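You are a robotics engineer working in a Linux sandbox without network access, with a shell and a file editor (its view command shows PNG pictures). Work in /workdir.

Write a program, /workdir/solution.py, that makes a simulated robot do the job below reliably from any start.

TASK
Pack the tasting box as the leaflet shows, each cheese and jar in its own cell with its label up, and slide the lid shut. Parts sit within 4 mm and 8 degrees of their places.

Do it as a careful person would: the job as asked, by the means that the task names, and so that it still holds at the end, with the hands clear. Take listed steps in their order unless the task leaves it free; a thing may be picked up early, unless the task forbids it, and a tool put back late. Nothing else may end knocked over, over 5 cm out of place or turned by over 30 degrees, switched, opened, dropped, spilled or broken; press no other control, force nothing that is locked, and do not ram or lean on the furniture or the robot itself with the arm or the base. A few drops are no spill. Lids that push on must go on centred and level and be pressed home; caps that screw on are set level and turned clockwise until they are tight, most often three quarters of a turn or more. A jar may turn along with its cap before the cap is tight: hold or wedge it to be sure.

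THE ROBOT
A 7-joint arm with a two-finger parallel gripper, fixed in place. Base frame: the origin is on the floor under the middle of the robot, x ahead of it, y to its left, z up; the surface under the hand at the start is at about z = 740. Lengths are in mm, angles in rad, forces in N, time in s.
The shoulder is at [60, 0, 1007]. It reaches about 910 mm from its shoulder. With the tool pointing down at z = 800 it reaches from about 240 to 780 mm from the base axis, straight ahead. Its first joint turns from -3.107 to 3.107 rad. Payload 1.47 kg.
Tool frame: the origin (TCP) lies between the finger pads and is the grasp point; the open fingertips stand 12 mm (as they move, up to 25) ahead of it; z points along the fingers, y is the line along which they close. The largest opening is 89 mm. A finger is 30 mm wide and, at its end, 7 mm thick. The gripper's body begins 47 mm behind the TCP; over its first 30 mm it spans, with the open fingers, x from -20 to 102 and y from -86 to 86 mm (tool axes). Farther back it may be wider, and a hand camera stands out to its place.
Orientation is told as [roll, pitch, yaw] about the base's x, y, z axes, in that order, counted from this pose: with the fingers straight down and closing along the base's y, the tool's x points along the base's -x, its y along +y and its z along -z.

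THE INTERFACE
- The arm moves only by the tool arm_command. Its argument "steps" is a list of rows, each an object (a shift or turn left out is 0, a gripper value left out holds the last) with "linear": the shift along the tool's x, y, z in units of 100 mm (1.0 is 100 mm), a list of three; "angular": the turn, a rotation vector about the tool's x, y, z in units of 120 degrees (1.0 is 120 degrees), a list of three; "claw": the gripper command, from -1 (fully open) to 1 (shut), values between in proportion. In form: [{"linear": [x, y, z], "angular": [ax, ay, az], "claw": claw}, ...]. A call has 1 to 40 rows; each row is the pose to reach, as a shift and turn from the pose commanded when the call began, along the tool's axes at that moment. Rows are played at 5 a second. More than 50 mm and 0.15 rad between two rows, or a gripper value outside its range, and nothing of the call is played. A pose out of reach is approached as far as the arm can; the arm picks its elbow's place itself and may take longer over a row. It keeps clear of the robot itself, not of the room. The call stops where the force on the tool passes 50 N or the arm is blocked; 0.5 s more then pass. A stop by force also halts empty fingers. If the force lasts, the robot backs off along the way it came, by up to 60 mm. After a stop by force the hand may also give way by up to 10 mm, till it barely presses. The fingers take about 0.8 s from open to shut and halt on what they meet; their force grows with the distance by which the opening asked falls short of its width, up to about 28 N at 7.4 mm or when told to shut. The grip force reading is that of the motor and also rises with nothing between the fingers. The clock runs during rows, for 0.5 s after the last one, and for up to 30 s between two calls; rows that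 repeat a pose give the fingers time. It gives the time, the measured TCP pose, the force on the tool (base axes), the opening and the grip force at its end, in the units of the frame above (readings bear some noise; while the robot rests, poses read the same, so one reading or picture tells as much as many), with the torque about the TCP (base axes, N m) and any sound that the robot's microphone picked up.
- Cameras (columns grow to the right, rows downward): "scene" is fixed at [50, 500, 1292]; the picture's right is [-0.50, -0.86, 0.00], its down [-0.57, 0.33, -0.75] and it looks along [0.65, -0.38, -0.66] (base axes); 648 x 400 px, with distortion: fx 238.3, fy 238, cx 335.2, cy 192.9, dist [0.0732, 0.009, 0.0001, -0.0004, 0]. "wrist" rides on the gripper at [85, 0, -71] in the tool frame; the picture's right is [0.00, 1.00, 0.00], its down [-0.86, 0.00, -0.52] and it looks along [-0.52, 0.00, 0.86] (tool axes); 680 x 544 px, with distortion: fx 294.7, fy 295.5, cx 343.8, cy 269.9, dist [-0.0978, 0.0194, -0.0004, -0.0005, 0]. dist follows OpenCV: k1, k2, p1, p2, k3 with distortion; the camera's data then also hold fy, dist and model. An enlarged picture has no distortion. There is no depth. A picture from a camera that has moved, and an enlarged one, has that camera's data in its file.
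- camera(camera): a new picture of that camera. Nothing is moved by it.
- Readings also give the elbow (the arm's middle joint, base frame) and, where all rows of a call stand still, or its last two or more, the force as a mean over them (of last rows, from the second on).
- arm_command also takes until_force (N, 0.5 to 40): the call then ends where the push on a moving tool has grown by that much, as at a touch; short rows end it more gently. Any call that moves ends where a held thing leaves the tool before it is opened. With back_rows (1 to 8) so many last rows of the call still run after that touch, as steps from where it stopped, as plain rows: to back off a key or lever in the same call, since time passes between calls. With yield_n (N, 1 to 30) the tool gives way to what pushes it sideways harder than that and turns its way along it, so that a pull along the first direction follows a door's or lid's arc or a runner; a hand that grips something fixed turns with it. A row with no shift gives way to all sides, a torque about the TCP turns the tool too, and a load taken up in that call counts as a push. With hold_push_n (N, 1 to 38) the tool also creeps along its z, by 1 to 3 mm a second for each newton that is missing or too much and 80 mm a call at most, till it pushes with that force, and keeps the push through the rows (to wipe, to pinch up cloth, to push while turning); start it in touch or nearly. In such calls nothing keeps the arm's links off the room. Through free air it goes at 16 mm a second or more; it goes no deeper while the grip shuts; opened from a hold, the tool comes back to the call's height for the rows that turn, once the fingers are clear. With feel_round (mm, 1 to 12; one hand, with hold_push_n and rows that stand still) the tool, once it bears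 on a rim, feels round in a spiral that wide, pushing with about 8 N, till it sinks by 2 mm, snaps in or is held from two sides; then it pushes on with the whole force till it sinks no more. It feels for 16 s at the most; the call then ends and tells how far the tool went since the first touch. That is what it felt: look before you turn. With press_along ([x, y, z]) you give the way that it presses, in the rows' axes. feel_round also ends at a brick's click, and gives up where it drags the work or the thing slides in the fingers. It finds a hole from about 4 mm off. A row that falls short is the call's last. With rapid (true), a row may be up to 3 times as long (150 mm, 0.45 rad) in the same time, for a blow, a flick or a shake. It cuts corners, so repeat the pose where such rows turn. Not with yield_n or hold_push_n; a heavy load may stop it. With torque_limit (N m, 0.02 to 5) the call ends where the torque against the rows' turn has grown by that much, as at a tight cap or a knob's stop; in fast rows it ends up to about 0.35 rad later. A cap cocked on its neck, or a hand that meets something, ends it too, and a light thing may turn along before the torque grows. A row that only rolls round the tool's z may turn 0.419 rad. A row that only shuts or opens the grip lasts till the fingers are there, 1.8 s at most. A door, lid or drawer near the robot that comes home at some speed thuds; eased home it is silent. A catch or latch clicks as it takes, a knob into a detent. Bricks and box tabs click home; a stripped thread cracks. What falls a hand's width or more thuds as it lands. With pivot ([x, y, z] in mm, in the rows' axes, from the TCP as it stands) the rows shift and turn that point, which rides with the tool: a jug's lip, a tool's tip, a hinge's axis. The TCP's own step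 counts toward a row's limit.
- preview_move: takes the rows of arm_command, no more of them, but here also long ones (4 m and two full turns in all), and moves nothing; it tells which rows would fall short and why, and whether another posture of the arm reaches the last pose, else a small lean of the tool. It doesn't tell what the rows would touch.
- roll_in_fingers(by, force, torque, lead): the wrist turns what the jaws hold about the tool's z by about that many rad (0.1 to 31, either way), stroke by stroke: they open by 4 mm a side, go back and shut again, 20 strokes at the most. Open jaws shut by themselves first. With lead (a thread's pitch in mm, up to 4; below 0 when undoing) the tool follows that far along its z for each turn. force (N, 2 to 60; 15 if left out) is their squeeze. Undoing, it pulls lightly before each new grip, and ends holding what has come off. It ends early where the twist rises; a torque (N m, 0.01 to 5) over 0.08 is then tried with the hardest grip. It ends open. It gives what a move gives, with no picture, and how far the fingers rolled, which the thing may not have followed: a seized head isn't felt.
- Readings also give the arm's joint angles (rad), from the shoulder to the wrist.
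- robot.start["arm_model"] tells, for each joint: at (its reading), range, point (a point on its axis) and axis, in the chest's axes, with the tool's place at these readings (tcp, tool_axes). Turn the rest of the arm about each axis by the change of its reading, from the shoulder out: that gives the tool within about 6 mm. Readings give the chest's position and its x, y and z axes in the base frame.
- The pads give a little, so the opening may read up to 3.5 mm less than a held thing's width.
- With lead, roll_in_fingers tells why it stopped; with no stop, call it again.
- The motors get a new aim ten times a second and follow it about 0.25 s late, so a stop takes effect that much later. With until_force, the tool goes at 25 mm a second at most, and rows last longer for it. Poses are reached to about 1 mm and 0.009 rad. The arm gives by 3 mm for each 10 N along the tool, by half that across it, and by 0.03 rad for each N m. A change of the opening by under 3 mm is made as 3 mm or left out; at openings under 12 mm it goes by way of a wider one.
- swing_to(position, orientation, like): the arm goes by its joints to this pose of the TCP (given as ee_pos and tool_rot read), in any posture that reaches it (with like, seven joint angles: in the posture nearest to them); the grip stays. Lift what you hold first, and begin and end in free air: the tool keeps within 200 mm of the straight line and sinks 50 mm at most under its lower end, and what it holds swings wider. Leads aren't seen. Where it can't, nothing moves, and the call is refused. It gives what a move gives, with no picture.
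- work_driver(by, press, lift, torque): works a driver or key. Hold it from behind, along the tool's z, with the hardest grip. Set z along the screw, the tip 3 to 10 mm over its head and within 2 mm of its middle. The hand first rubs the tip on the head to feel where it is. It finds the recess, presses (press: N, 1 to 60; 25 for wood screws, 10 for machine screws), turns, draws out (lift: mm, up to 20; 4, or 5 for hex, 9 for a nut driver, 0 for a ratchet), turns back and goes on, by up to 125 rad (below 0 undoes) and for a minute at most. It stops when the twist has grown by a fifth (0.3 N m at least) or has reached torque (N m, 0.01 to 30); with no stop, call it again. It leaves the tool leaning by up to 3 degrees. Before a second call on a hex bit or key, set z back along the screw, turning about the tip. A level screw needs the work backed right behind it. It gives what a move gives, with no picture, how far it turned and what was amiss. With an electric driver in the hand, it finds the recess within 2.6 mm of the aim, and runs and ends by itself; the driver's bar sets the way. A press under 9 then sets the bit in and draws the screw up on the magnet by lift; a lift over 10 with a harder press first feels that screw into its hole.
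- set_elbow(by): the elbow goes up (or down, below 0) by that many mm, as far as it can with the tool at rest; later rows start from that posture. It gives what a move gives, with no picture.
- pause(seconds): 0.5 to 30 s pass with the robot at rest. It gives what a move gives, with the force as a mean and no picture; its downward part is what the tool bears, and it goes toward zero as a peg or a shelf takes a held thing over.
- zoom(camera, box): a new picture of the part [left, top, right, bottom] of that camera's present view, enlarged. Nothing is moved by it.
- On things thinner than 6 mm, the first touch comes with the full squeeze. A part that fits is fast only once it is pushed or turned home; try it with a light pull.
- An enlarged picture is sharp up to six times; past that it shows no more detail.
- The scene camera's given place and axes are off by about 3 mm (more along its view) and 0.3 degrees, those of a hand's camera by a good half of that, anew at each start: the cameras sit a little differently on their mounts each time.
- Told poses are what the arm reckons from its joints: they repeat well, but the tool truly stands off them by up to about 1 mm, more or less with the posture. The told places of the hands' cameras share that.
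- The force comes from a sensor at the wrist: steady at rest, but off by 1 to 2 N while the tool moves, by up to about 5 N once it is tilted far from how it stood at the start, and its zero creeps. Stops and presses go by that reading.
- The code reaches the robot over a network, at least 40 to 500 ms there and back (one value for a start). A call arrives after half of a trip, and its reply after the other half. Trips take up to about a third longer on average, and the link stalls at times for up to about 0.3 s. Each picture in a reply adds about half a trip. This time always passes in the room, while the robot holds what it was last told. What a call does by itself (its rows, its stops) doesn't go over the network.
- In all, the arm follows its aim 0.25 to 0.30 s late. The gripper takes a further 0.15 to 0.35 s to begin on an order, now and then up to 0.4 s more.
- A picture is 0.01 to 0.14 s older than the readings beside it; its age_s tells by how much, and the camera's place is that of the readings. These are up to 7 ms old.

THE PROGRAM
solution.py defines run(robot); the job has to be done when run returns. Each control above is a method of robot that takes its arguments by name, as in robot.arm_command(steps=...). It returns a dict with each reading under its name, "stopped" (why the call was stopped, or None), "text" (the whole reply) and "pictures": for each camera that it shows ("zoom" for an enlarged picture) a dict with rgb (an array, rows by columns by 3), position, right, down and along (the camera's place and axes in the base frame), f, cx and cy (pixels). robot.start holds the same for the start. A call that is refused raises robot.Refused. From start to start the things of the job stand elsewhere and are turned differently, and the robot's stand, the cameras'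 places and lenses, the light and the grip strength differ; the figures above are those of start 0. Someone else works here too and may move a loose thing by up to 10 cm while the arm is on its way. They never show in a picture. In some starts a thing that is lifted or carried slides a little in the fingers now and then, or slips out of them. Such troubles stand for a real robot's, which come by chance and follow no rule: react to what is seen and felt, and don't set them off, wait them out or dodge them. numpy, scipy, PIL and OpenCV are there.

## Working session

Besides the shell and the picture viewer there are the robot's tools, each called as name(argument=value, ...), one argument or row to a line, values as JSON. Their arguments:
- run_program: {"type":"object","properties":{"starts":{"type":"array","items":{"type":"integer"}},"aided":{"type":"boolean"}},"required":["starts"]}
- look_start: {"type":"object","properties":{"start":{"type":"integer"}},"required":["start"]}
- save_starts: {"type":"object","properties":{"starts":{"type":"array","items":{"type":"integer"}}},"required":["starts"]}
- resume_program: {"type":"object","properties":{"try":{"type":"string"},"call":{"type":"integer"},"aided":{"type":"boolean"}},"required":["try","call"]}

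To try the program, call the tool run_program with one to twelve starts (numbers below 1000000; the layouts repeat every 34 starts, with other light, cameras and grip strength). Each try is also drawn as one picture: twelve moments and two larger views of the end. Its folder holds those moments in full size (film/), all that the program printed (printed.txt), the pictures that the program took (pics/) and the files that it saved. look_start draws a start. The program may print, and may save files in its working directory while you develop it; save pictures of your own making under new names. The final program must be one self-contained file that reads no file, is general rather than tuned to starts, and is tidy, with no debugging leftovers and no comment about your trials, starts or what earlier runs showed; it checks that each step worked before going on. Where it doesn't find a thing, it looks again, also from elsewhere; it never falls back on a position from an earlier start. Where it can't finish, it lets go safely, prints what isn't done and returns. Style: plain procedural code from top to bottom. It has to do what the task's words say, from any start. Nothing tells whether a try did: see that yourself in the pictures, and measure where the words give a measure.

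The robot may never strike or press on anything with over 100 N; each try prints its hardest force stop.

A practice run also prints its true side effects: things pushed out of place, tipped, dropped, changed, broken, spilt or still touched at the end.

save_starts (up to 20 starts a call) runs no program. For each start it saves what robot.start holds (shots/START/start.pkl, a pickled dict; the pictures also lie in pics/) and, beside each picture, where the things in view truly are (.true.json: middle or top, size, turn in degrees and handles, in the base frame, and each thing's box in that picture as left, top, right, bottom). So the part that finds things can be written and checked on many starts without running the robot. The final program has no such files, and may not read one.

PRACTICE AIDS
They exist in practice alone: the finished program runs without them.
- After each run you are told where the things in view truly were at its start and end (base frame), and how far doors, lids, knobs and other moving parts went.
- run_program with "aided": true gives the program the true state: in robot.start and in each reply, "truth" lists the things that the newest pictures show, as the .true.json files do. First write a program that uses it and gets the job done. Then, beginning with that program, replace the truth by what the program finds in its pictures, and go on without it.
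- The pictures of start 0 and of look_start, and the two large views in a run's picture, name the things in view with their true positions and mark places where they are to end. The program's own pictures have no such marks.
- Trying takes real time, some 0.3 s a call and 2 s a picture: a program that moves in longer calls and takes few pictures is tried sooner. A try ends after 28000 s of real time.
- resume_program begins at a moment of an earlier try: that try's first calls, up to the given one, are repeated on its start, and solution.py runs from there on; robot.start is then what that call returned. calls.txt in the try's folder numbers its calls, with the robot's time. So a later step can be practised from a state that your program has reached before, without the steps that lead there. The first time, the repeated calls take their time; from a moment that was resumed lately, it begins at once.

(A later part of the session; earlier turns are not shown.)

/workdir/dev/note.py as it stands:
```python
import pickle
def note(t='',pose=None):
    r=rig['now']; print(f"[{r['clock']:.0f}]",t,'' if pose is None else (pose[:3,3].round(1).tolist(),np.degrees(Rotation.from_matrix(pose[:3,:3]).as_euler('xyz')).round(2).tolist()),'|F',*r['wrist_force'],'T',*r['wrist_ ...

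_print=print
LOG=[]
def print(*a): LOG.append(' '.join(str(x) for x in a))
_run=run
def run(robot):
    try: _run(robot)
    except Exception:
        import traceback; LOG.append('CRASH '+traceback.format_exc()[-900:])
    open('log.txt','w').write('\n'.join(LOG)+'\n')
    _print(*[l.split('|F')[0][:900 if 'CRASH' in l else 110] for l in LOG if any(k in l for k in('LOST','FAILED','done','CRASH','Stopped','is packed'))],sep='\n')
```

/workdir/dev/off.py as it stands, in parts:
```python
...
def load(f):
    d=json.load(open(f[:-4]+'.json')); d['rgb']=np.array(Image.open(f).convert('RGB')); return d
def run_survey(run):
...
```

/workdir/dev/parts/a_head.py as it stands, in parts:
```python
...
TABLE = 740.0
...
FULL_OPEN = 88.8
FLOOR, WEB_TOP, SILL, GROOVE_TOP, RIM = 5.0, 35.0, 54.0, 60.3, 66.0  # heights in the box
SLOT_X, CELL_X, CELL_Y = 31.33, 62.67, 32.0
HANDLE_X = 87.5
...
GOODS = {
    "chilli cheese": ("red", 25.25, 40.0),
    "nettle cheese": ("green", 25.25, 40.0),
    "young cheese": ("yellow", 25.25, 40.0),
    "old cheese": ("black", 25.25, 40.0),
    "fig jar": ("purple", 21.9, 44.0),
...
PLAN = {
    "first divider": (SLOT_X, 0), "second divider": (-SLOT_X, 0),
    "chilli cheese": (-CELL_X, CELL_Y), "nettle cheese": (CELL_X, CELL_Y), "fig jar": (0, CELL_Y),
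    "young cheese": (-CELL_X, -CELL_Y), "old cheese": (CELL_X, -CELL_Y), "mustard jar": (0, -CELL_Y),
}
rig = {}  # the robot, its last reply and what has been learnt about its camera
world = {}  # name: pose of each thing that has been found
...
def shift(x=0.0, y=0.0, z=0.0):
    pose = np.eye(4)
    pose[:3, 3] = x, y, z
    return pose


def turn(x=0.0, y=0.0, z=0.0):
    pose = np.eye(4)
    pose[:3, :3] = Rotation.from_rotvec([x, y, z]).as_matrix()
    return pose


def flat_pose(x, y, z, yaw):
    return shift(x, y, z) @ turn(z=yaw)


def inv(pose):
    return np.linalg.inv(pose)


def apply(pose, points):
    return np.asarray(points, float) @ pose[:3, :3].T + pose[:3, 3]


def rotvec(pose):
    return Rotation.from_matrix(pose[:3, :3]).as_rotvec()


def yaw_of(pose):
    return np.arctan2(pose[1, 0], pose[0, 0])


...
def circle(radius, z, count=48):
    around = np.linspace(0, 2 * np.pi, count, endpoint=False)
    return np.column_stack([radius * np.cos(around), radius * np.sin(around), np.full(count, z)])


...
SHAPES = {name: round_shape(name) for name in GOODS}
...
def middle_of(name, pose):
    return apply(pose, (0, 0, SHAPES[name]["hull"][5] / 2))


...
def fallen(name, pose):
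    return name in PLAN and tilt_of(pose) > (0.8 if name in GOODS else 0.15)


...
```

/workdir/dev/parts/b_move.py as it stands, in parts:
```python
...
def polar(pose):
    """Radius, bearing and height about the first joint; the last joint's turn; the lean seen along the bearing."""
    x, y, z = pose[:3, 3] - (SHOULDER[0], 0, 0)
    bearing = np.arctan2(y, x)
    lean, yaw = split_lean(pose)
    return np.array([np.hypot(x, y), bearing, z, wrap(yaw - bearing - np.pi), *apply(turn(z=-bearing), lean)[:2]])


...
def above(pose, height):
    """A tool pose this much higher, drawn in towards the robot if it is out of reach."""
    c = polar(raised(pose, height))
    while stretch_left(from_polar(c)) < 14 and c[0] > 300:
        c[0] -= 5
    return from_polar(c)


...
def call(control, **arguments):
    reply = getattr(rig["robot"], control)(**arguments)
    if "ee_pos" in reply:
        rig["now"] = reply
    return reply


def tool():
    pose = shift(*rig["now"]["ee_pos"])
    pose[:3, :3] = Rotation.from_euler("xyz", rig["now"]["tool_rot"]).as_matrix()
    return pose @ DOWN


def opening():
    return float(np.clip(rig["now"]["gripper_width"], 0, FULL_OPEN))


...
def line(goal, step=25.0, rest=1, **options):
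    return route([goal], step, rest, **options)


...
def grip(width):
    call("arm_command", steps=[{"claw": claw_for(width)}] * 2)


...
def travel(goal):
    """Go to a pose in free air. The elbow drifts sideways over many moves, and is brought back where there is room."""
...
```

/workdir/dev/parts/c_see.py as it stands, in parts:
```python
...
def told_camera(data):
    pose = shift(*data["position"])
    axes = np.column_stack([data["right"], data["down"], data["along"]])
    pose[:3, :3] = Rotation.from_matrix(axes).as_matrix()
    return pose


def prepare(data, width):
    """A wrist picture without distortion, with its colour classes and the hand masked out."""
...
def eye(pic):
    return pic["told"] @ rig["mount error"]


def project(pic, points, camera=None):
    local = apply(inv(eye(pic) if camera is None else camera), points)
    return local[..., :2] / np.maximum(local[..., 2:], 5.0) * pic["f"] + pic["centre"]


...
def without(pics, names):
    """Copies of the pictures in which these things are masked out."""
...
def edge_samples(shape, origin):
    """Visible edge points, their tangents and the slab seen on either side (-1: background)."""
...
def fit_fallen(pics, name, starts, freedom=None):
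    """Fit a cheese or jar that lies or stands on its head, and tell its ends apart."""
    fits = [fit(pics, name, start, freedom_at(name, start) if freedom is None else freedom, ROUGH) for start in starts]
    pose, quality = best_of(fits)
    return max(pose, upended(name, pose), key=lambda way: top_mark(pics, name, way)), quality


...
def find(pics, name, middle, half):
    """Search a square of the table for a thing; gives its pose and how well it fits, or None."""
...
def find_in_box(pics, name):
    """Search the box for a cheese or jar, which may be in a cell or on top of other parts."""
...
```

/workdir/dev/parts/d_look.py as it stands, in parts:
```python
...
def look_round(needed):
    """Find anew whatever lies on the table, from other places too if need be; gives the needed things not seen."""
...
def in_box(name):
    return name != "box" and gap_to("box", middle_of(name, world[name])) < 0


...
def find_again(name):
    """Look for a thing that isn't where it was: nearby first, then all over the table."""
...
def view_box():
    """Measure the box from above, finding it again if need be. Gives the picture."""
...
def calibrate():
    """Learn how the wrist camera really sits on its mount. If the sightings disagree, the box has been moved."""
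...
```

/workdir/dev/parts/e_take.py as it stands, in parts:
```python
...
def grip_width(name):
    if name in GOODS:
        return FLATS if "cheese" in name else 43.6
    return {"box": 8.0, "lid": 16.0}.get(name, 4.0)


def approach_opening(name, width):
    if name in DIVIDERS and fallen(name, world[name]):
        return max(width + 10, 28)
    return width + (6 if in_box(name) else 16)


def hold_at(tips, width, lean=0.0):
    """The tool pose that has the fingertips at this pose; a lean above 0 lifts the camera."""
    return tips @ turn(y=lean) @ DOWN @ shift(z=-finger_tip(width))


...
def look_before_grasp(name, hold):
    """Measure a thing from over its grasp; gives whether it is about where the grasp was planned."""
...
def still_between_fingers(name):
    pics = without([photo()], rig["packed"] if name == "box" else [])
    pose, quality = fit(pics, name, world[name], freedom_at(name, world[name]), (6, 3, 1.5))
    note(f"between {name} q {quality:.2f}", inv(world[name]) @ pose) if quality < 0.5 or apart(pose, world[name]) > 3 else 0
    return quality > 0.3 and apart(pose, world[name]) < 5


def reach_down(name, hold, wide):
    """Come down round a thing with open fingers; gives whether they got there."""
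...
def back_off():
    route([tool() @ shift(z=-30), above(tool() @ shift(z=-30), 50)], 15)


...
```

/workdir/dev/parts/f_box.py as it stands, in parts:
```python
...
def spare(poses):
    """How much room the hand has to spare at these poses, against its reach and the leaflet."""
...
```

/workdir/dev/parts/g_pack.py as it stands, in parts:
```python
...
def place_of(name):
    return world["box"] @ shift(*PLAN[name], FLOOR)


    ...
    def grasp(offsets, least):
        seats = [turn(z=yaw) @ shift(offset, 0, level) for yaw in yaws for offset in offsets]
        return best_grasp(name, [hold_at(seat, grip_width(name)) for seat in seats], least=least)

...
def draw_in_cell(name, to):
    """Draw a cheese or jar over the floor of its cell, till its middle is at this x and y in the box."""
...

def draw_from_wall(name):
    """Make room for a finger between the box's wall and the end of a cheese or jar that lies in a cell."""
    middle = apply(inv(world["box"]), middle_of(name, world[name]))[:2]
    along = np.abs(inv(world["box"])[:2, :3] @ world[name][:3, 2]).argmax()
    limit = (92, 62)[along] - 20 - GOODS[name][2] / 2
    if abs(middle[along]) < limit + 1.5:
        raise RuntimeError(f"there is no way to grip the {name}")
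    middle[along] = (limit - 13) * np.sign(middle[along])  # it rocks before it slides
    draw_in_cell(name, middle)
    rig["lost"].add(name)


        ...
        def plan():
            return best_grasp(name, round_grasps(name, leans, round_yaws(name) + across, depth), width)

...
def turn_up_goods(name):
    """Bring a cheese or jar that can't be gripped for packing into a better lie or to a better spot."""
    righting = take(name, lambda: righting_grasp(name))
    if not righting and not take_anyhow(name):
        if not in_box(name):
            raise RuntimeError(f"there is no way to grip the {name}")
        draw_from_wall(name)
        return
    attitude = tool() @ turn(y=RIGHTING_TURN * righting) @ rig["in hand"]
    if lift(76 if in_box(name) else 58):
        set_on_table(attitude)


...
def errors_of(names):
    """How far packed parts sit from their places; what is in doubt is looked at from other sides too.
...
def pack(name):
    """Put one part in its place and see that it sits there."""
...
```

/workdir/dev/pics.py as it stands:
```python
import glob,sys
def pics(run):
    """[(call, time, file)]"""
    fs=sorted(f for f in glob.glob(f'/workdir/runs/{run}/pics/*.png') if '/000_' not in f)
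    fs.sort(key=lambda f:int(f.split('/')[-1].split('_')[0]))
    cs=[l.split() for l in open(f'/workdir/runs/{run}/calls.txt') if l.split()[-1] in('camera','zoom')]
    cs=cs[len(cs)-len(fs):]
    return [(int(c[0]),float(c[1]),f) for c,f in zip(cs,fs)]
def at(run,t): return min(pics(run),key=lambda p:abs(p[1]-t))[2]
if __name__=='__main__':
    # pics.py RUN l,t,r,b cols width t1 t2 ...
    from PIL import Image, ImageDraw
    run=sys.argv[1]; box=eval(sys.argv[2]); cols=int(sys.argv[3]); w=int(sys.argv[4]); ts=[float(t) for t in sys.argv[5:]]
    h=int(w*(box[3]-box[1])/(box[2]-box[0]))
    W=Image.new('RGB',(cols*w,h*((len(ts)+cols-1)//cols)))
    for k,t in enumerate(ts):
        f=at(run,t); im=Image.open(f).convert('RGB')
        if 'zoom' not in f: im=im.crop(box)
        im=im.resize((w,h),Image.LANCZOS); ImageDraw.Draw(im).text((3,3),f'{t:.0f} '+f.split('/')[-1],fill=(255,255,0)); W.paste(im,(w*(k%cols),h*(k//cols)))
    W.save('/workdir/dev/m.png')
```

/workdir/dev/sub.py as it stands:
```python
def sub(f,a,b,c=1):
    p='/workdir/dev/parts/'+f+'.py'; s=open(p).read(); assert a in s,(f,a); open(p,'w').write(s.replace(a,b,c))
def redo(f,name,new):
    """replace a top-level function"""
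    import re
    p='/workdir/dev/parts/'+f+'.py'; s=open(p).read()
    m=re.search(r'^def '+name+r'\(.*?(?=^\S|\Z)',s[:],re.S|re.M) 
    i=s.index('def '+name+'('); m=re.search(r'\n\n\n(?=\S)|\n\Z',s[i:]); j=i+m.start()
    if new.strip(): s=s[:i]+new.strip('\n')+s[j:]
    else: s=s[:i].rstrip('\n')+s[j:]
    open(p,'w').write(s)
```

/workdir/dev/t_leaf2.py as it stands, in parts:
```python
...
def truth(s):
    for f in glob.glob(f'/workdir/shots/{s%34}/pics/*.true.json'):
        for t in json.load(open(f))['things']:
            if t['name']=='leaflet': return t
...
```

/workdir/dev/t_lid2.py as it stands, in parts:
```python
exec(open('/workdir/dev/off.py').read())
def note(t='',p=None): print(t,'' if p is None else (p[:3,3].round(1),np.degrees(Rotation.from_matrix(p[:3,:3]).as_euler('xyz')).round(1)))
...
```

```bash
cd /workdir && python3 - <<'E'
import sys; sys.path.insert(0,'dev')
from pics import *
from PIL import Image
ims=[]
for run,ts in (('062_start1012',(333,352,379)),('062_start1014',(496,520,538)),('062_start1026',(292,334,360))):
    for t in ts:
        im=Image.open(at(run,t)).convert('RGB').resize((510,408),Image.LANCZOS); ims.append(im)
W=Image.new('RGB',(1530,1224))
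for k,im in enumerate(ims): W.paste(im,(510*(k%3),408*(k//3)))
W.save('dev/m.png')
E
for s in 1012:324 1014:486 1026:282; do awk -v t=${s#*:} '$2>t-2 && $2<t+22' runs/062_start${s%:*}/calls.txt | tr '\n' ';'; echo; done
```

```text
157 322.6 s arm_command;158 324.2 s arm_command;159 327.7 s arm_command;160 329.7 s arm_command;161 329.9 s camera;162 334.1 s arm_command;163 334.3 s camera;164 338.5 s arm_command;165 338.7 s camera;166 342.9 s arm_command;167 343.1 s camera;
222 485.7 s arm_command;223 490.2 s arm_command;224 492.1 s arm_command;225 492.4 s camera;226 496.8 s arm_command;227 497.1 s camera;228 501.5 s arm_command;229 501.9 s camera;230 506.2 s arm_command;231 506.6 s camera;
136 281.0 s arm_command;137 282.5 s arm_command;138 287.5 s arm_command;139 289.4 s arm_command;140 289.6 s camera;141 293.7 s arm_command;142 293.9 s camera;143 298.0 s arm_command;144 298.2 s camera;145 302.3 s arm_command;146 302.5 s camera;
```

View /workdir/dev/m.png

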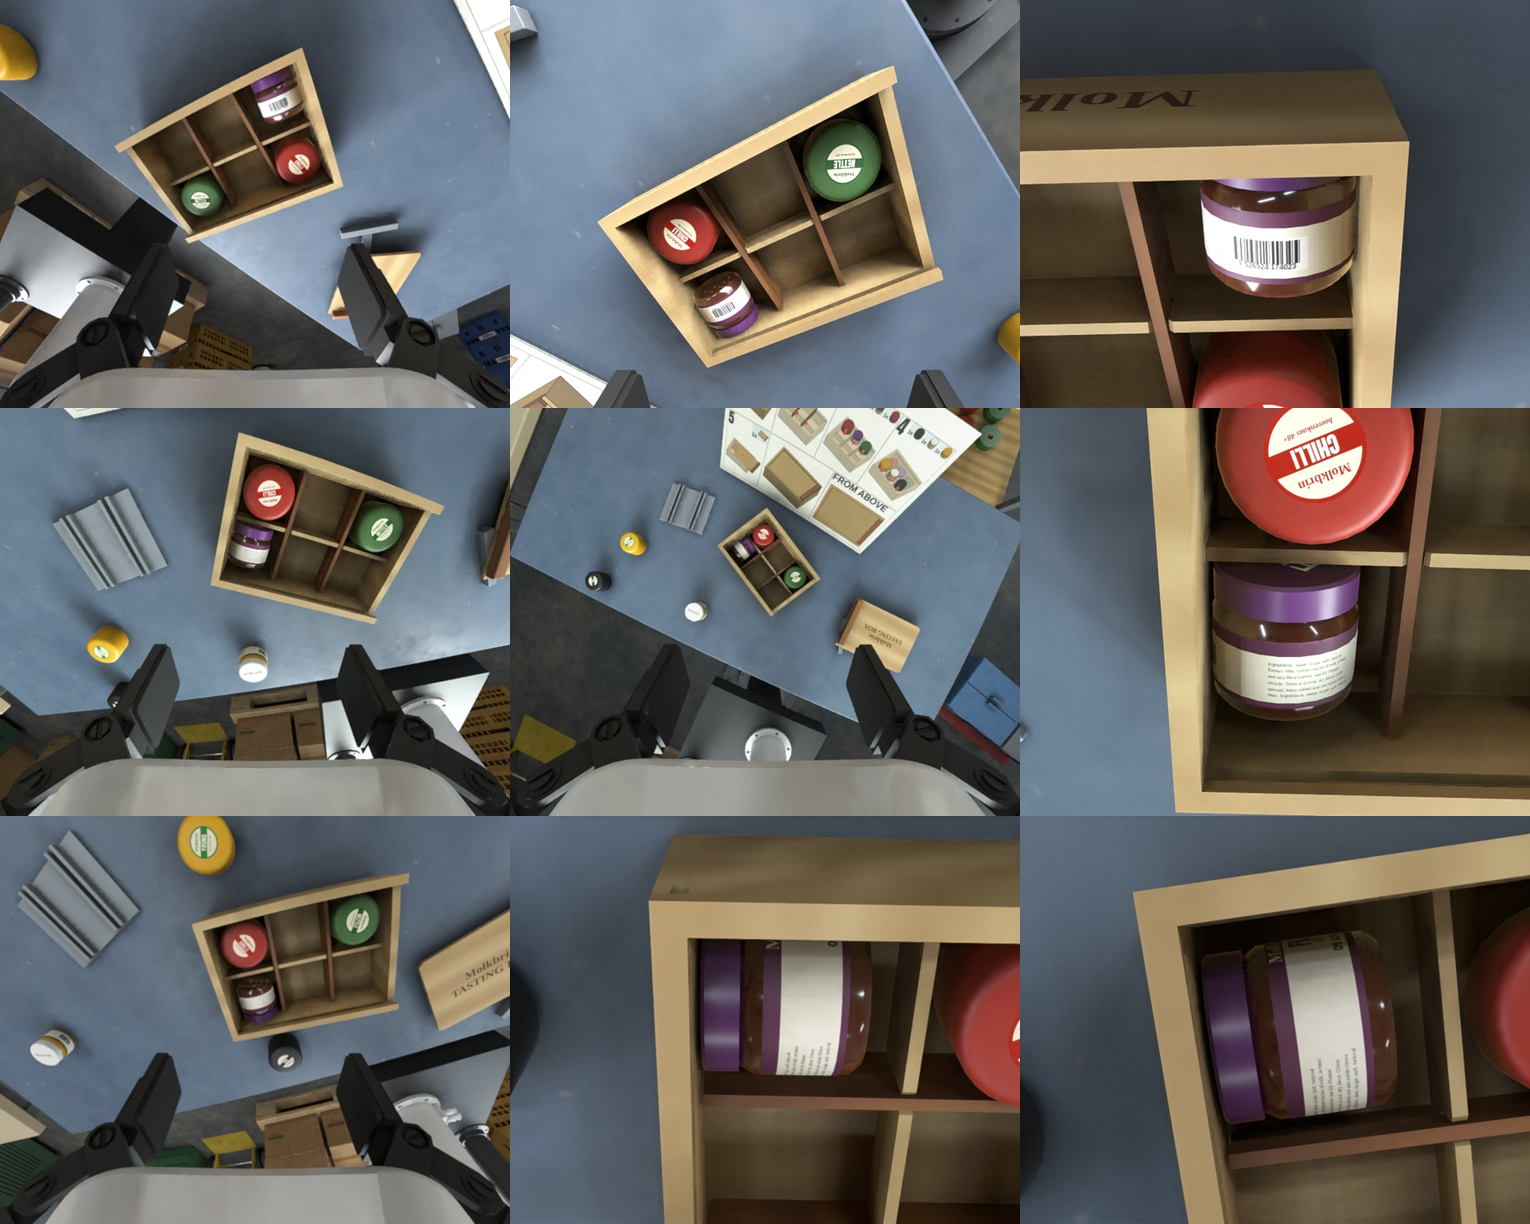

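```bash
cd /workdir && cat dev/off.py; ls runs/062_start1012/pics | sed -n 1,12p; python3 - <<'E'
import sys,json; sys.path.insert(0,'dev')
from pics import *
f=at('062_start1012',333); print(f); print(open(f.replace('.png','.json')).read()[:900])
import os
g=f.replace('.png','.true.json'); print(os.path.exists(g) and open(g).read()[:1500])
E
grep -n "calibrated\|spot box" runs/062_start1012/log.txt runs/062_start1014/log.txt runs/062_start1026/log.txt runs/055_start90/log.txt runs/051_start68/log.txt | cut -d'|' -f1 | head -30; cat dev/x19.py; ls dev/*.py
```

```text
import pickle,sys,time,glob
exec(''.join(open(f).read() for f in sorted(glob.glob('/workdir/dev/parts/*.py'))))
from PIL import Image
def init(start):
    rig.clear(); world.clear()
    T=shift(*start['ee_pos']); T[:3,:3]=Rotation.from_euler('xyz',start['tool_rot']).as_matrix(); T=T@DOWN
    rig['mount']=inv(T)@told_camera(start['pictures']['wrist']); rig['mount error']=np.eye(4); rig.update(held=None,packed=[],lost=set(),blocked=[])
def draw(pic,items,sc=1):
    im=cv2.resize(pic['rgb'].clip(0,255).astype('u1'),None,fx=sc,fy=sc); im[cv2.resize(pic['seen'],None,fx=sc,fy=sc)==0]//=2
    for name,pose in items:
        pts,_,_=edge_samples(SHAPES[name],apply(inv(pose),eye(pic)[:3,3]))
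        for u,v in project(pic,apply(pose,pts)): cv2.circle(im,(int((u+.5)*sc),int((v+.5)*sc)),1,(255,0,255),-1)
    return im
TN={'box':'open tasting box','lid':'sliding box lid','leaflet':'leaflet','first divider':'cross divider','second divider':'cross divider'}
def truth_err(truth,name,pose):
    c=[t for t in truth if t['name']==TN.get(name) or (name in GOODS and name.split()[0] in t['name'])]
    if not c or pose is None: return None
    if name=='leaflet':
        P=pose@inv(SHEET); t=c[0]; return apply(inv(P),t['centre']).round(0), round(np.degrees(wrap(yaw_of(P)-np.radians(t['yaw']))),1)
    h=SHAPES[name]['hull']; m=apply(pose,[0,0,h[5]/2]); t=min(c,key=lambda t:np.linalg.norm(m-t['centre']))
    dy=np.degrees(wrap(yaw_of(pose)-np.radians(t['yaw'])))
    if name in DIVIDERS: dy=(dy+90)%180-90
    if name in GOODS: dy=0
    return (m-t['centre']).round(1),round(float(dy),1),round(float(np.degrees(tilt_of(pose))-t['tilt']),1)
import json
def load(f):
    d=json.load(open(f[:-4]+'.json')); d['rgb']=np.array(Image.open(f).convert('RGB')); return d
def run_survey(run):
    fs=sorted(glob.glob(f'/workdir/runs/{run}/pics/*.png'),key=lambda f:int(f.split('/')[-1].split('_')[0]))
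    d0=load(f'/workdir/runs/{run}/pics/000_wrist.png')
    rig.clear(); world.clear(); rig.update(held=None,packed=[],lost=set(),blocked=[]); rig['mount error']=np.eye(4)
    m=np.eye(4); m[:3,3]=85,0,-71; m[:3,:3]=Rotation.from_matrix(np.array([[0,1,0],[-.86,0,-.52],[-.52,0,.86]]).T).as_matrix(); rig['mount']=m
    out=[]
    for f in fs:
        if '/000_' in f: continue
        if 'zoom' in f: break
        d=load(f)
        if d['position'][2]<1150: break
        out.append(prepare(d,88.8))
    return out
000_scene.json
000_scene.png
000_wrist.json
000_wrist.png
004_wrist.json
004_wrist.png
006_wrist.json
006_wrist.png
009_wrist.json
009_wrist.png
011_wrist.json
011_wrist.png
/workdir/runs/062_start1012/pics/193_wrist.png
{"position": [567.9, 66.2, 1020.8], "right": [0.7233, -0.6905, 0.0002], "down": [-0.5917, -0.6196, 0.5157], "along": [-0.3561, -0.3732, -0.8567], "f": 294.7, "cx": 343.8, "cy": 269.9, "fy": 295.5, "dist": [-0.0978, 0.0194, -0.0004, -0.0005, 0], "model": "radial", "age_s": 0.04}
False
runs/062_start1012/log.txt:1:[62] spot box q 0.85 moved 3.0 ([489.2, 25.7, 740.1], [-0.0, -0.0, 160.7]) 
runs/062_start1012/log.txt:2:[67] spot box q 0.94 moved 3.1 ([489.1, 22.6, 740.2], [-0.0, -0.0, 160.61]) 
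runs/062_start1012/log.txt:3:[72] spot box q 0.90 moved 3.4 ([492.5, 22.7, 740.2], [-0.0, 0.0, 160.72]) 
runs/062_start1012/log.txt:4:[72] calibrated [-0.1, -2.5, 0.3] rms 0.22 n 4  
runs/062_start1012/log.txt:72:[561] spot box q 0.31 moved 2.3 ([492.0, 22.4, 739.9], [0.0, 0.01, 155.35]) 
runs/062_start1012/log.txt:83:[642] spot box q 0.88 moved 8.6 ([481.3, -2.8, 740.0], [0.0, 0.0, 153.22]) 
runs/062_start1012/log.txt:89:[710] spot box q 0.88 moved 9.4 ([477.9, -11.4, 740.0], [0.0, 0.01, 151.33]) 
runs/062_start1012/log.txt:95:[779] spot box q 0.88 moved 8.0 ([475.1, -18.5, 740.0], [0.01, 0.01, 149.53]) 
runs/062_start1012/log.txt:105:[854] spot box q 0.88 moved 10.3 ([471.2, -27.8, 740.0], [0.01, 0.01, 146.99]) 
runs/062_start1012/log.txt:111:[921] spot box q 0.89 moved 8.7 ([467.0, -35.2, 740.0], [0.01, 0.01, 145.09]) 
runs/062_start1012/log.txt:117:[989] spot box q 0.88 moved 7.4 ([463.3, -41.4, 740.0], [0.01, 0.01, 143.55]) 
runs/062_start1012/log.txt:123:[1058] spot box q 0.89 moved 9.0 ([459.1, -48.8, 740.0], [0.01, 0.01, 141.52]) 
runs/062_start1012/log.txt:129:[1124] spot box q 0.87 moved 6.6 ([455.8, -54.1, 740.0], [0.01, 0.01, 139.85]) 
runs/062_start1012/log.txt:135:[1191] spot box q 0.87 moved 7.8 ([452.2, -60.3, 740.0], [0.01, 0.01, 138.24]) 
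runs/062_start1012/log.txt:141:[1260] spot box q 0.90 moved 10.6 ([446.1, -68.4, 740.0], [0.01, 0.01, 136.0]) 
runs/062_start1012/log.txt:157:[1400] spot box q 0.89 moved 6.8 ([442.7, -73.7, 740.0], [0.01, 0.01, 134.53]) 
runs/062_start1014/log.txt:3:[80] calibrated [0.0, 0.5, -2.2] rms 0.22 n 4  
runs/062_start1026/log.txt:3:[76] calibrated [-0.5, -0.0, -2.9] rms 0.20 n 4  
runs/062_start1026/log.txt:25:[302] spot box q 0.91 moved 2.5 ([212.7, -416.3, 739.8], [0.01, 0.01, 173.21]) 
runs/062_start1026/log.txt:51:[443] spot box q 0.26 moved 1.2 ([214.5, -417.5, 739.8], [0.01, 0.01, 163.82]) 
runs/062_start1026/log.txt:92:[637] spot box q 0.25 moved 4.8 ([206.2, -445.1, 739.9], [-0.0, 0.0, 152.85]) 
runs/062_start1026/log.txt:120:[779] spot box q 0.90 moved 15.3 ([182.2, -492.5, 739.9], [-0.01, 0.0, 148.19]) 
runs/062_start1026/log.txt:126:[855] spot box q 0.92 moved 10.1 ([177.2, -501.9, 739.8], [-0.01, 0.01, 146.08]) 
runs/062_start1026/log.txt:136:[1006] spot box q 0.93 moved 12.7 ([169.2, -511.2, 739.8], [-0.02, 0.01, 144.19]) 
runs/062_start1026/log.txt:142:[1080] spot box q 0.94 moved 12.4 ([161.0, -520.8, 739.7], [-0.02, 0.01, 141.92]) 
runs/062_start1026/log.txt:148:[1157] spot box q 0.93 moved 7.6 ([155.6, -526.3, 739.7], [-0.03, 0.02, 140.81]) 
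runs/062_start1026/log.txt:156:[1252] spot box q 0.93 moved 6.6 ([150.9, -530.3, 739.7], [-0.03, 0.02, 139.84]) 
runs/062_start1026/log.txt:165:[1357] spot box q 0.92 moved 8.5 ([144.7, -535.9, 739.6], [-0.03, 0.02, 138.8]) 
runs/062_start1026/log.txt:172:[1452] spot box q 0.94 moved 9.3 ([138.5, -542.8, 739.6], [-0.03, 0.02, 137.38]) 
runs/062_start1026/log.txt:178:[1532] spot box q 0.91 moved 6.5 ([134.0, -547.9, 739.6], [-0.04, 0.02, 135.97]) 
# practice only: tips each cheese into its cell once, on its side
_hover=hover; TIPPED=set()
def hover(name):
    if 'cheese' not in name or name in TIPPED: return _hover(name)
    TIPPED.add(name)
    m=apply(place_of(name),(0,0,88)); best=[]
    for k in range(4):
        T=upright(0,0,0,yaw_of(world['box'])+k*np.pi/2)@turn(y=-1.15)
        if T[2,0]<0: T=upright(0,0,0,yaw_of(world['box'])+k*np.pi/2)@turn(y=1.15)
        T=shift(*(m-middle_of(name,T@rig['in hand'])))@T
        best.append((min(spare([T]),30,polar(T@shift(z=-300))[0]-220)+3*((k+len(TIPPED))%2),T))
    T=max(best,key=lambda b:b[0])[1]
    travel(raised(T,60)); line(T,10,2); w=opening()
    if not still_held(): return None
    grip(w+2); grip(w+20); grip(max(w-3,0)); note('INJECTED '+name,inv(world['box'])@held_pose()); line(raised(T,60),15)
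    still_held(); world[name]=place_of(name)
    return None
_find_again=find_again
def find_again(name):
    try: _find_again(name)
    finally:
        tr=call('camera',camera='wrist').get('truth') or []
        key=name.split()[name in DIVIDERS]
        note('TRUTH '+str([(apply(inv(world['box']),t['centre']).round().tolist(),t['tilt']) for t in tr if key in t['name'] and 'block' not in t['name']])+' est '+str(apply(inv(world['box']),middle_of(name,world[name])).round(1).tolist())+f" axis {(inv(world['box'])@world[name])[:3,2].round(2).tolist()}")
_pack=pack
def pack(name):
    try: _pack(name)
    except RuntimeError as e: note(f'FAILED {e}'); rig['packed'].append(name)
def shut_lid(): pass
def put_right(): note(f'done {errors_of(PLAN)}'); return []
dev/build.py
dev/colstat.py
dev/e.py
dev/final.py
dev/inject.py
dev/leaf.py
dev/lib0.py
dev/meas.py
dev/mont.py
dev/note.py
dev/off.py
dev/ortho.py
dev/pics.py
dev/sub.py
dev/surv.py
dev/t1.py
dev/t10.py
dev/t11.py
dev/t12.py
dev/t2.py
dev/t3.py
dev/t4.py
dev/t5.py
dev/t6.py
dev/t7.py
dev/t8.py
dev/t9.py
dev/t_div.py
dev/t_leaf.py
dev/t_leaf2.py
dev/t_leaf3.py
dev/t_lid.py
dev/t_lid2.py
dev/t_surv.py
dev/tab.py
dev/x1.py
dev/x10.py
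dev/x11.py
dev/x12.py
dev/x13.py
dev/x14.py
dev/x15.py
dev/x15a.py
dev/x15b.py
dev/x16.py
dev/x17.py
dev/x18.py
dev/x18a.py
dev/x19.py
dev/x2.py
dev/x20.py
dev/x21.py
dev/x22.py
dev/x23.py
dev/x3.py
dev/x4.py
dev/x5.py
dev/x7.py
dev/x8.py
dev/x9.py
```

```bash
cd /workdir && cat > dev/t_lie.py <<'E'
import sys; sys.path.insert(0,'/workdir/dev')
def note(*a): print(a[0])
exec(open('/workdir/dev/off.py').read())
import pics as PP
CASES=[('062_start1012',(329,344),(490.5,23.5,160.7),(-0.1,-2.5,0.3)),('062_start1014',(491,507),None,(0,.5,-2.2)),('062_start1026',(288,303),(212.7,-416.3,173.2),(-.5,0,-2.9))]
ims=[]
for run,(t0,t1),box,cal in CASES:
    sv=run_survey(run); rig['mount error']=shift(*cal)
    ps=[prepare(load(f),88.8) for c,t,f in PP.pics(run) if t0<t<t1]
    world['box']=find(ps,'box',(492,275) if box is None else box[:2],300)[0]
    print(run,world['box'][:3,3].round(1),np.degrees(yaw_of(world['box'])).round(1))
    for n in list(PLAN)[:4]: world[n]=place_of(n)
    name='fig jar'; ps=without(ps,['chilli cheese','nettle cheese'])
    pose,q=find_in_box(ps,name); L=inv(world['box'])@pose
    print(' now',q,middle_of(name,L).round(1),L[:3,2].round(2))
    for yaw in np.arange(2)*np.pi/2:
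        s=world['box']@flat_pose(-CELL_X,-CELL_Y,FLOOR+22.4,yaw)@turn(y=np.pi/2)@shift(z=-22)
        p,q=fit_fallen(ps,name,[s]); L=inv(world['box'])@p
        print(' floor',round(q,2),middle_of(name,L).round(1),L[:3,2].round(2))
    for pic in ps:
        im=pic['rgb'].clip(0,255).astype('u1'); c=project(pic,middle_of(name,p)).astype(int)
        im=cv2.resize(im,None,fx=3,fy=3,interpolation=cv2.INTER_CUBIC)
        pts,_,_=edge_samples(SHAPES[name]['fallen'],apply(inv(p),eye(pic)[:3,3]))
        for u,v in project(pic,apply(p,pts)): cv2.circle(im,(int((u+.5)*3),int((v+.5)*3)),1,(0,255,0),-1)
        ims.append(im[3*c[1]-160:3*c[1]+160,3*c[0]-160:3*c[0]+160])
Image.fromarray(np.vstack([np.hstack(ims[i:i+4]) for i in range(0,len(ims),4)])).save('/workdir/dev/m.png')
E
python3 dev/t_lie.py
```

```text
062_start1012 [492.   24.5 740. ] 160.4
any way [566.  42. 768.] standing 0.12 leaning 0.45 lying 0.51
 now 0.5055555555555555 [-67.3 -46.9  29.2] [-0.03 -0.97  0.26]
 floor 0.39 [-72.3 -43.8  27.4] [ 0.99 -0.12  0.  ]
 floor 0.5 [-68.4 -39.7  27.4] [-0.05 -1.   -0.  ]
062_start1014 [505.7 207.7 739.9] -117.8
any way [514. 276. 768.] standing 0.12 leaning 0.43 lying 0.55
 now 0.5527950310559007 [-66.9 -20.1  23.6] [-0.01  1.    0.02]
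 floor 0.27 [-61.2 -20.4  27.4] [-1.   -0.09 -0.  ]
 floor 0.42 [-67.3 -19.6  27.4] [-0.01  1.    0.  ]
062_start1026 [ 212.8 -416.2  739.9] 173.2
any way [ 278. -381.  768.] standing 0.13 leaning 0.50 lying 0.56
 now 0.5621301775147929 [-61.6 -44.6  27.2] [-0.04 -1.   -0.02]
 floor 0.35 [-60.5 -45.8  27.4] [-1.   -0.04  0.  ]
 floor 0.57 [-61.4 -45.4  27.4] [0.04 1.   0.  ]
```

View /workdir/dev/m.png

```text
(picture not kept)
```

```bash
cd /workdir && cp -r dev/parts dev/parts_063 && cat > dev/e.py <<'E'
exec(open('/workdir/dev/sub.py').read())
redo('e_take','take','''
def close_on(name, hold, width):
    """Shut the fingers on a thing; gives whether they hold something of its width, and opens them again if not."""
    wide = opening()
    grip(width - 7.5 if width > 20 else 0)
    if abs(opening() - width) > (5 if width > 20 else 2.2):
        note("bad grip")
        rig["blocked"].append(world[name] @ hold)
        grip(wide)
        return False
    if name in GOODS:
        grip(min(opening() - 2.2, width - 1.5))  # firm enough; a harder squeeze would flip it if it slipped
    off = inv(world[name] @ hold) @ tool()  # the pads square the thing up, except along their faces
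    hold = hold @ shift(off[0, 3], 0, off[2, 3]) @ turn(y=rotvec(off)[1])
    rig.update({"held": name, "in hand": inv(hold), "aim": tool(), "blocked": []})
    return True


def take(name, plan, width=None):
    """Grip a thing with the grasp that plan() gives, again if it has moved; gives False if there is no grasp."""
    width = width or grip_width(name)
    for attempt in range(10):
        hold = plan()
        if hold is None:
            return False
        note(f"take {name} {polar(world[name] @ hold).round(2).tolist()}")
        if not look_before_grasp(name, hold):
            continue
        if (reach_down(name, hold, approach_opening(name, width))
                and (attempt > 2 or fallen(name, world[name]) or still_between_fingers(name))
                and close_on(name, hold, width)):
            return True
        note(f"missed {name}")
        back_off()
    return False
''')
redo('g_pack','draw_from_wall','''
def take_by_wall(name):
    """Draw a cheese or jar that lies in a cell away from the box's wall, and grip it with a finger down that wall.

    A jar rolls and is gripped round its body; a cheese rocks, then slides, and is gripped by its ends.
    """
    jar = "jar" in name
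    width = grip_width(name) if jar else GOODS[name][2]
    for gap in 16, 17.2, 14.8:
        lying = inv(world["box"]) @ world[name]
        middle = middle_of(name, lying)
        way = (np.abs(lying[:2, 2]).argmax() + jar) % 2
        if abs(lying[2, 2]) > 0.5 or way == 0 and abs(middle[0]) < SLOT_X:
            break
        seat, side = middle[:2].clip(22 - INSIDE, INSIDE - 22), np.sign(middle[way])
        seat[way] = side * (INSIDE[way] - gap - width / 2 - 3)
        short = max(side * (middle[way] - seat[way]) - 2 * jar, 0)
        note(f"by wall {middle.round(1)} axis {lying[:3, 2].round(2)} short {short:.1f}")
        if short > 1.5:
            draw_in_cell(name, middle[:2] - side * (2 * short if jar else short + 13) * np.eye(2)[way])
        view_box()
        world[name] = world["box"] @ shift(*seat - middle[:2]) @ lying
        tips = [flat_pose(*seat, WEB_TOP + 1, (way + flip) * np.pi / 2) for flip in (-1, 1)]
        goal = max((world["box"] @ hold_at(pose, width) for pose in tips), key=lambda pose: spare([pose]))
        travel(above(goal, 70))
        hold = inv(world[name]) @ goal
        if reach_down(name, hold, width + 6) and close_on(name, hold, width):
            return True
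        note("not by wall", inv(goal) @ tool())
        back_off()
        find_again(name)
    return False
''')
sub('g_pack','''    if not righting and not take_anyhow(name):
        if not in_box(name):
            raise RuntimeError(f"there is no way to grip the {name}")
        draw_from_wall(name)
        return
''','''    if not (righting or take_anyhow(name) or in_box(name) and take_by_wall(name)):
        raise RuntimeError(f"there is no way to grip the {name}")
''')
sub('a_head','SLOT_X, CELL_X','INSIDE = np.array([92.0, 62.0])  # x and y of the inner faces of its walls\nSLOT_X, CELL_X')
E
python3 dev/e.py
cat > dev/x24.py <<'E'
# resume with a part lying in a cell
CASES={332:((491,24,740,160.4),4,'fig jar',(566,42)),492:((505.7,207.7,740,-117.8),4,'fig jar',(514,276)),289:((212.8,-416.2,740,173.2),4,'fig jar',(278,-381)),
       None:((545,111,740,176),3,'nettle cheese',(485,76))}
def _run(robot):
    t=robot.start['clock']; key=min(CASES,key=lambda k:6 if k is None else abs(k-t)); BOX,N,NAME,XY=CASES[key]
    rig.update(robot=robot,now=robot.start,held=None, packed=[], lost=set(), blocked=[],jams=0); rig["lens"]=call("camera",camera="wrist")["pictures"]["wrist"]
    rig.update({"aim": tool(), "mount": inv(tool()) @ told_camera(rig["lens"]), "mount error": np.eye(4)})
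    line(above(tool(),TABLE+300-tool()[2,3]),25); grip(FULL_OPEN)
    world['box']=flat_pose(*BOX[:3],np.radians(BOX[3]))
    for n in list(PLAN)[:N]: world[n]=place_of(n); rig['packed'].append(n)
    world[NAME]=shift(*XY,TABLE); rig['packed'].append(NAME)
    look_round(['box','leaflet','lid']+[n for n in PLAN if n not in rig['packed']])
    rig['packed'].remove(NAME)
    calibrate(); find_again(NAME)
    try:
        pack(NAME); print('done',errors_of(rig['packed']))
    except RuntimeError as e: print('Stopped',e)
_any=take_anyhow
def take_anyhow(name): return False if in_box(name) else _any(name)
E
cat dev/build.py; python3 dev/build.py dev/note.py dev/x24.py
```

```text
import sys,glob
s=''.join(open(f).read() for f in sorted(glob.glob('/workdir/dev/parts/*.py')))
for f in sys.argv[1:]: s+='\n\n'+open(f).read()
open('/workdir/solution.py','w').write(s); compile(s,'s','exec')
```

resume_program(
  try="062_start1012",
  call=160,
  aided=true,
)

```text
start 1012: the program ran to its end; ended at 704 s after 165 calls; force stops 0; side effects: none; picture: runs/064_start1012/film.png
truly, at the start (base frame, mm): open tasting box middle [490.0, 23.0, 773.0], turned 161.0 degrees; cross divider middle [660.0, 330.0, 761.0], turned -90.0 degrees; cross divider middle [660.0, 270.0, 761.0], turned -90.0 degrees; baby chilli cheese middle [711.0, 414.0, 760.0], turned 3.0 degrees; mini fig jam jar middle [687.0, 88.0, 762.0], turned 89.0 degrees; baby nettle cheese middle [593.0, 183.0, 760.0], turned -30.0 degrees; baby young cheese middle [389.0, 280.0, 760.0], turned 146.0 degrees; mini mustard jar middle [541.0, 348.0, 762.0], turned 11.0 degrees; baby old cheese middle [556.0, 431.0, 760.0], turned 28.0 degrees; sliding box lid middle [484.0,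 -334.0, 761.0], turned -131.0 degrees
truly, at the end (base frame, mm): open tasting box middle [492.0, 24.0, 773.0], turned 160.0 degrees; cross divider middle [462.0, 35.0, 760.0], turned -19.0 degrees; cross divider middle [522.0, 14.0, 760.0], turned -20.0 degrees; baby chilli cheese middle [542.0, -31.0, 765.0], turned -89.0 degrees; mini fig jam jar middle [481.0, -6.0, 767.0], turned 127.0 degrees; baby nettle cheese middle [422.0, 16.0, 765.0], turned -41.0 degrees; baby young cheese middle [389.0, 280.0, 760.0], turned 146.0 degrees; mini mustard jar middle [541.0, 348.0, 762.0], turned 11.0 degrees; baby old cheese middle [556.0, 431.0, 760.0], turned 28.0 degrees; sliding box lid middle [484.0, -334.0, 761.0], turned -131.0 degrees; lid rest middle [522.0, -255.0, 747.0], turned -121.0 degrees; leaflet middle [859.0, -1.0, 873.0], turned -84.0 degrees; divider block middle [660.0, 300.0, 748.0], turned -90.0 degrees
done {'first divider': np.float64(0.11208122742628746), 'second divider': np.float64(0.1275288386590745), 'chi
```

resume_program(
  try="055_start90",
  call=286,
  aided=true,
)

```text
start 90: the program ran to its end; ended at 1082 s after 207 calls; force stops 0; side effects: none; picture: runs/065_start90/film.png
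truly, at the start (base frame, mm): open tasting box middle [544.0, 112.0, 773.0], turned 177.0 degrees; cross divider middle [609.0, 354.0, 761.0], turned -96.0 degrees; cross divider middle [603.0, 294.0, 761.0], turned -96.0 degrees; baby chilli cheese middle [256.0, 152.0, 760.0], turned 62.0 degrees; mini fig jam jar middle [576.0, 439.0, 762.0], turned -141.0 degrees; baby nettle cheese middle [372.0, 449.0, 760.0], turned -44.0 degrees; baby young cheese middle [336.0, 546.0, 760.0], turned 124.0 degrees; mini mustard jar middle [386.0, 365.0, 762.0], turned 62.0 degrees; baby old cheese middle [348.0, 201.0, 760.0], turned 169.0 degrees; sliding box lid middle [434.0, -127.0, 763.0], turned -179.0 degrees; divider block middle [606.0, 324.0, 748.0], turned -96.0 degrees
truly, at the end (base frame, mm): open tasting box middle [545.0, 123.0, 773.0], turned 173.0 degrees; cross divider middle [513.0, 127.0, 760.0], turned -7.0 degrees; cross divider middle [576.0, 119.0, 760.0], turned -7.0 degrees; baby chilli cheese middle [603.0, 84.0, 765.0], turned -120.0 degrees; mini fig jam jar middle [576.0, 439.0, 762.0], turned -141.0 degrees; baby nettle cheese middle [479.0, 99.0, 765.0], turned 61.0 degrees; baby young cheese middle [336.0, 546.0, 760.0], turned 124.0 degrees; mini mustard jar middle [386.0, 365.0, 762.0], turned 62.0 degrees; baby old cheese middle [348.0, 201.0, 760.0], turned 169.0 degrees; sliding box lid middle [434.0, -127.0, 763.0], turned -179.0 degrees; leaflet middle [808.0, 133.0, 873.0], turned -89.0 degrees; divider block middle [606.0, 324.0, 748.0], turned -96.0 degrees; lid rest middle [406.0, -180.0, 747.0], turned -93.0 degrees
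done {'first divider': np.float64(0.22808783951676048), 'second divider': np.float64(0.06765565608779411), 'ch
```

```bash
cd /workdir; for r in 064_start1012 065_start90; do echo == $r; cut -d'|' -f1 runs/$r/log.txt | grep -v "any way\|spot box" | cut -c1-150 | sed -n 1,45p; done
```

```text
== 064_start1012
[390] calibrated [0.138, -2.5374, 0.4268, -0.0004, 0.0006, 0.0003] rms 0.23 n 4  
[406] nearby fig jar q 0.57 ([560.6, 20.4, 764.6], [-78.76, 46.76, -15.39]) 
[429] by wall [-67.1 -40.8  27.5] axis [-0.07 -0.99  0.13] short 13.9  
[444] stop stopped in row 7: the force on the tool changed by as much as was asked; the commanded pose now lies on the row's line, as far along as the
[444] pressing ([-0.3, 0.9, -0.2], [0.17, -0.0, -0.17]) 
[448] drawn ([-26.1, 0.8, 0.2], [0.23, 0.4, -0.05]) 
[482] stop stopped in row 8: the force on the tool changed by as much as was asked; the commanded pose now lies on the row's line, as far along as the
[482] set down ([1.6, 1.3, -0.6], [-0.04, -0.01, 0.29]) 
[506] nearby fig jar q 0.81 ([564.6, 127.9, 763.0], [174.74, 90.0, -160.35]) 
[528] take fig jar [551.96, 0.26, 780.07, 0.18, -0.09, 0.49]  
[537] spot fig jar q 0.20 moved 1.2 ([565.5, 128.7, 763.0], [5.64, 90.0, 30.07]) 
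[559] nearby fig jar q 0.77 ([564.9, 127.9, 763.0], [-179.46, 90.0, -154.28]) 
[594] stop stopped in row 8: the force on the tool changed by as much as was asked; the commanded pose now lies on the row's line, as far along as the
[594] set down ([0.5, 0.1, 1.1], [-0.08, -0.06, -0.28]) 
[618] nearby fig jar q 0.74 ([529.0, 177.2, 740.0], [-0.0, -0.0, -0.0]) 
[621] sits first divider q 0.96 ([-0.1, -0.0, -0.0], [-0.0, -0.0, -0.12]) 
[621] sits second divider q 0.95 ([-0.0, 0.1, 0.0], [-0.0, -0.0, 11.1]) 
[625] sits second divider q 0.90 ([0.6, 0.3, 0.0], [-0.0, -0.0, 10.87]) 
[633] sits second divider q 0.95 ([0.1, -1.2, -0.0], [0.0, 0.0, 11.13]) 
[656] take fig jar [501.39, 0.36, 796.97, 0.08, -0.0, -0.0]  
[683] stop stopped in row 15: the force on the tool changed by as much as was asked; the commanded pose now lies on the row's line, as far along as th
[683] goods down ([-0.1, 0.1, 5.1], [0.19, 0.03, -115.18]) 
[687] sits fig jar q 0.91 ([0.2, -0.3, 0.0], [-0.0, 0.0, -115.4]) 
[690] sits first divider q 0.94 ([0.4, -1.7, -0.0], [0.0, 0.0, -0.05]) 
[690] sits second divider q 0.81 ([-0.6, -3.7, -0.0], [0.0, 0.0, -0.25]) 
[692] sits first divider q 0.89 ([0.4, -0.0, 0.0], [-0.0, -0.0, -0.03]) 
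[692] sits second divider q 0.80 ([-0.5, 0.0, -0.0], [0.0, 0.0, -0.32]) 
[692] sits chilli cheese q 0.85 ([-2.8, 3.3, 0.0], [0.0, -0.0, -0.12]) 
[692] sits nettle cheese q 0.85 ([-0.1, -1.3, 0.0], [0.0, -0.0, -0.12]) 
[692] sits fig jar q 0.87 ([0.2, -0.5, 0.0], [0.0, 0.0, -115.4]) 
[696] sits chilli cheese q 0.88 ([-3.5, 3.2, 0.0], [0.0, 0.0, -0.12]) 
[704] sits chilli cheese q 0.77 ([-2.6, 3.2, 0.0], [-0.0, -0.0, -0.12]) 
done {'first divider': np.float64(0.11208122742628746), 'second divider': np.float64(0.1275288386590745), 'chilli cheese': np.float64(1.02655180667194
== 065_start90
[684] calibrated [-1.2573, 0.9551, -1.1932, 0.0016, -0.0009, -0.0003] rms 0.47 n 4  
[699] nearby nettle cheese q 0.86 ([480.2, 95.7, 772.6], [-167.21, -85.57, -108.11]) 
[724] by wall [63.2 41.7 31.1] axis [ 0.02  1.   -0.08] short 18.7  
[743] stop stopped in row 7: the force on the tool changed by as much as was asked; the commanded pose now lies on the row's line, as far along as the
[743] pressing ([0.5, 0.2, 1.6], [-0.12, -0.22, 0.33]) 
[747] drawn ([31.2, 1.5, 1.7], [-0.29, -0.4, 0.33]) 
[767] stop stopped in row 9: the force on the tool changed by as much as was asked; the commanded pose now lies on the row's line, as far along as the
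[767] not by wall ([1.0, 0.2, -14.4], [0.0, -0.28, 0.25]) 
[789] nearby nettle cheese q 0.80 ([482.2, 112.9, 772.1], [-164.79, -85.0, -112.96]) 
[789] by wall [62.2 29.8 30.4] axis [ 0.04  1.   -0.08] short 8.0  
[805] stop stopped in row 7: the force on the tool changed by as much as was asked; the commanded pose now lies on the row's line, as far along as the
[805] pressing ([-0.1, 0.6, 0.1], [-0.12, -0.22, 0.25]) 
[808] drawn ([20.0, 1.7, 0.3], [-0.4, -0.22, -0.04]) 
[827] stop stopped in row 9: the force on the tool changed by as much as was asked; the commanded pose now lies on the row's line, as far along as the
[827] not by wall ([0.9, 0.3, -13.9], [0.0, -0.28, -0.1]) 
[848] nearby nettle cheese q 0.87 ([484.0, 117.2, 772.2], [-155.05, -85.74, -121.58]) 
[848] by wall [60.6 28.  30.9] axis [ 0.01  1.   -0.07] short 3.8  
[861] stop stopped in row 7: the force on the tool changed by as much as was asked; the commanded pose now lies on the row's line, as far along as the
[861] pressing ([0.4, 1.5, 1.1], [0.11, 0.18, 0.17]) 
[865] drawn ([15.6, 1.6, 1.5], [-0.0, 0.0, 0.4]) 
[898] stop stopped in row 8: the force on the tool changed by as much as was asked; the commanded pose now lies on the row's line, as far along as the
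[898] set down ([-0.4, -0.2, 1.7], [-0.21, 0.24, 0.19]) 
[920] nearby nettle cheese q 0.78 ([407.7, 264.5, 763.0], [-178.64, 90.0, -144.62]) 
[944] take nettle cheese [466.77, 0.65, 779.74, -0.04, 0.02, 0.5]  
[955] spot nettle cheese q 0.62 moved 3.5 ([405.0, 263.7, 763.0], [-179.67, 90.0, -146.61]) 
[978] set down ([0.9, 0.8, -2.3], [0.26, -0.0, 0.05]) 
[1003] nearby nettle cheese q 0.81 ([408.6, 268.1, 740.0], [-0.0, 0.0, 0.0]) 
[1006] sits first divider q 0.97 ([1.2, -5.9, 0.0], [0.0, 0.0, 12.42]) 
[1006] sits second divider q 0.80 ([-0.2, -0.0, 0.0], [0.0, 0.0, 0.09]) 
[1012] sits first divider q 0.97 ([0.3, -0.0, -0.0], [0.0, 0.0, 12.46]) 
[1020] sits first divider q 0.97 ([-0.4, 0.8, 0.0], [0.0, 0.0, 12.46]) 
[1042] take nettle cheese [448.48, 0.65, 791.07, -0.26, -0.0, 0.0]  
[1071] goods down ([0.5, -0.5, 3.1], [0.26, 0.09, -157.31]) 
[1077] sits nettle cheese q 0.85 ([-0.4, 0.2, 0.0], [-0.0, 0.0, -157.32]) 
[1079] sits first divider q 0.90 ([0.9, 0.0, -0.0], [-0.0, -0.0, 0.15]) 
[1079] sits second divider q 1.00 ([0.2, -0.0, -0.0], [0.0, 0.0, 0.16]) 
[1081] sits first divider q 0.90 ([0.9, 0.0, -0.0], [-0.0, -0.0, 0.1]) 
[1081] sits second divider q 1.00 ([0.3, -0.0, -0.0], [0.0, 0.0, 0.18]) 
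[1081] sits chilli cheese q 0.88 ([0.3, -0.3, 0.0], [0.0, -0.0, -0.02]) 
[1081] sits nettle cheese q 0.85 ([-0.3, 0.2, 0.0], [0.0, 0.0, -157.32]) 
done {'first divider': np.float64(0.22808783951676048), 'second divider': np.float64(0.06765565608779411), 'chilli cheese': np.float64(0.1104033116092
```

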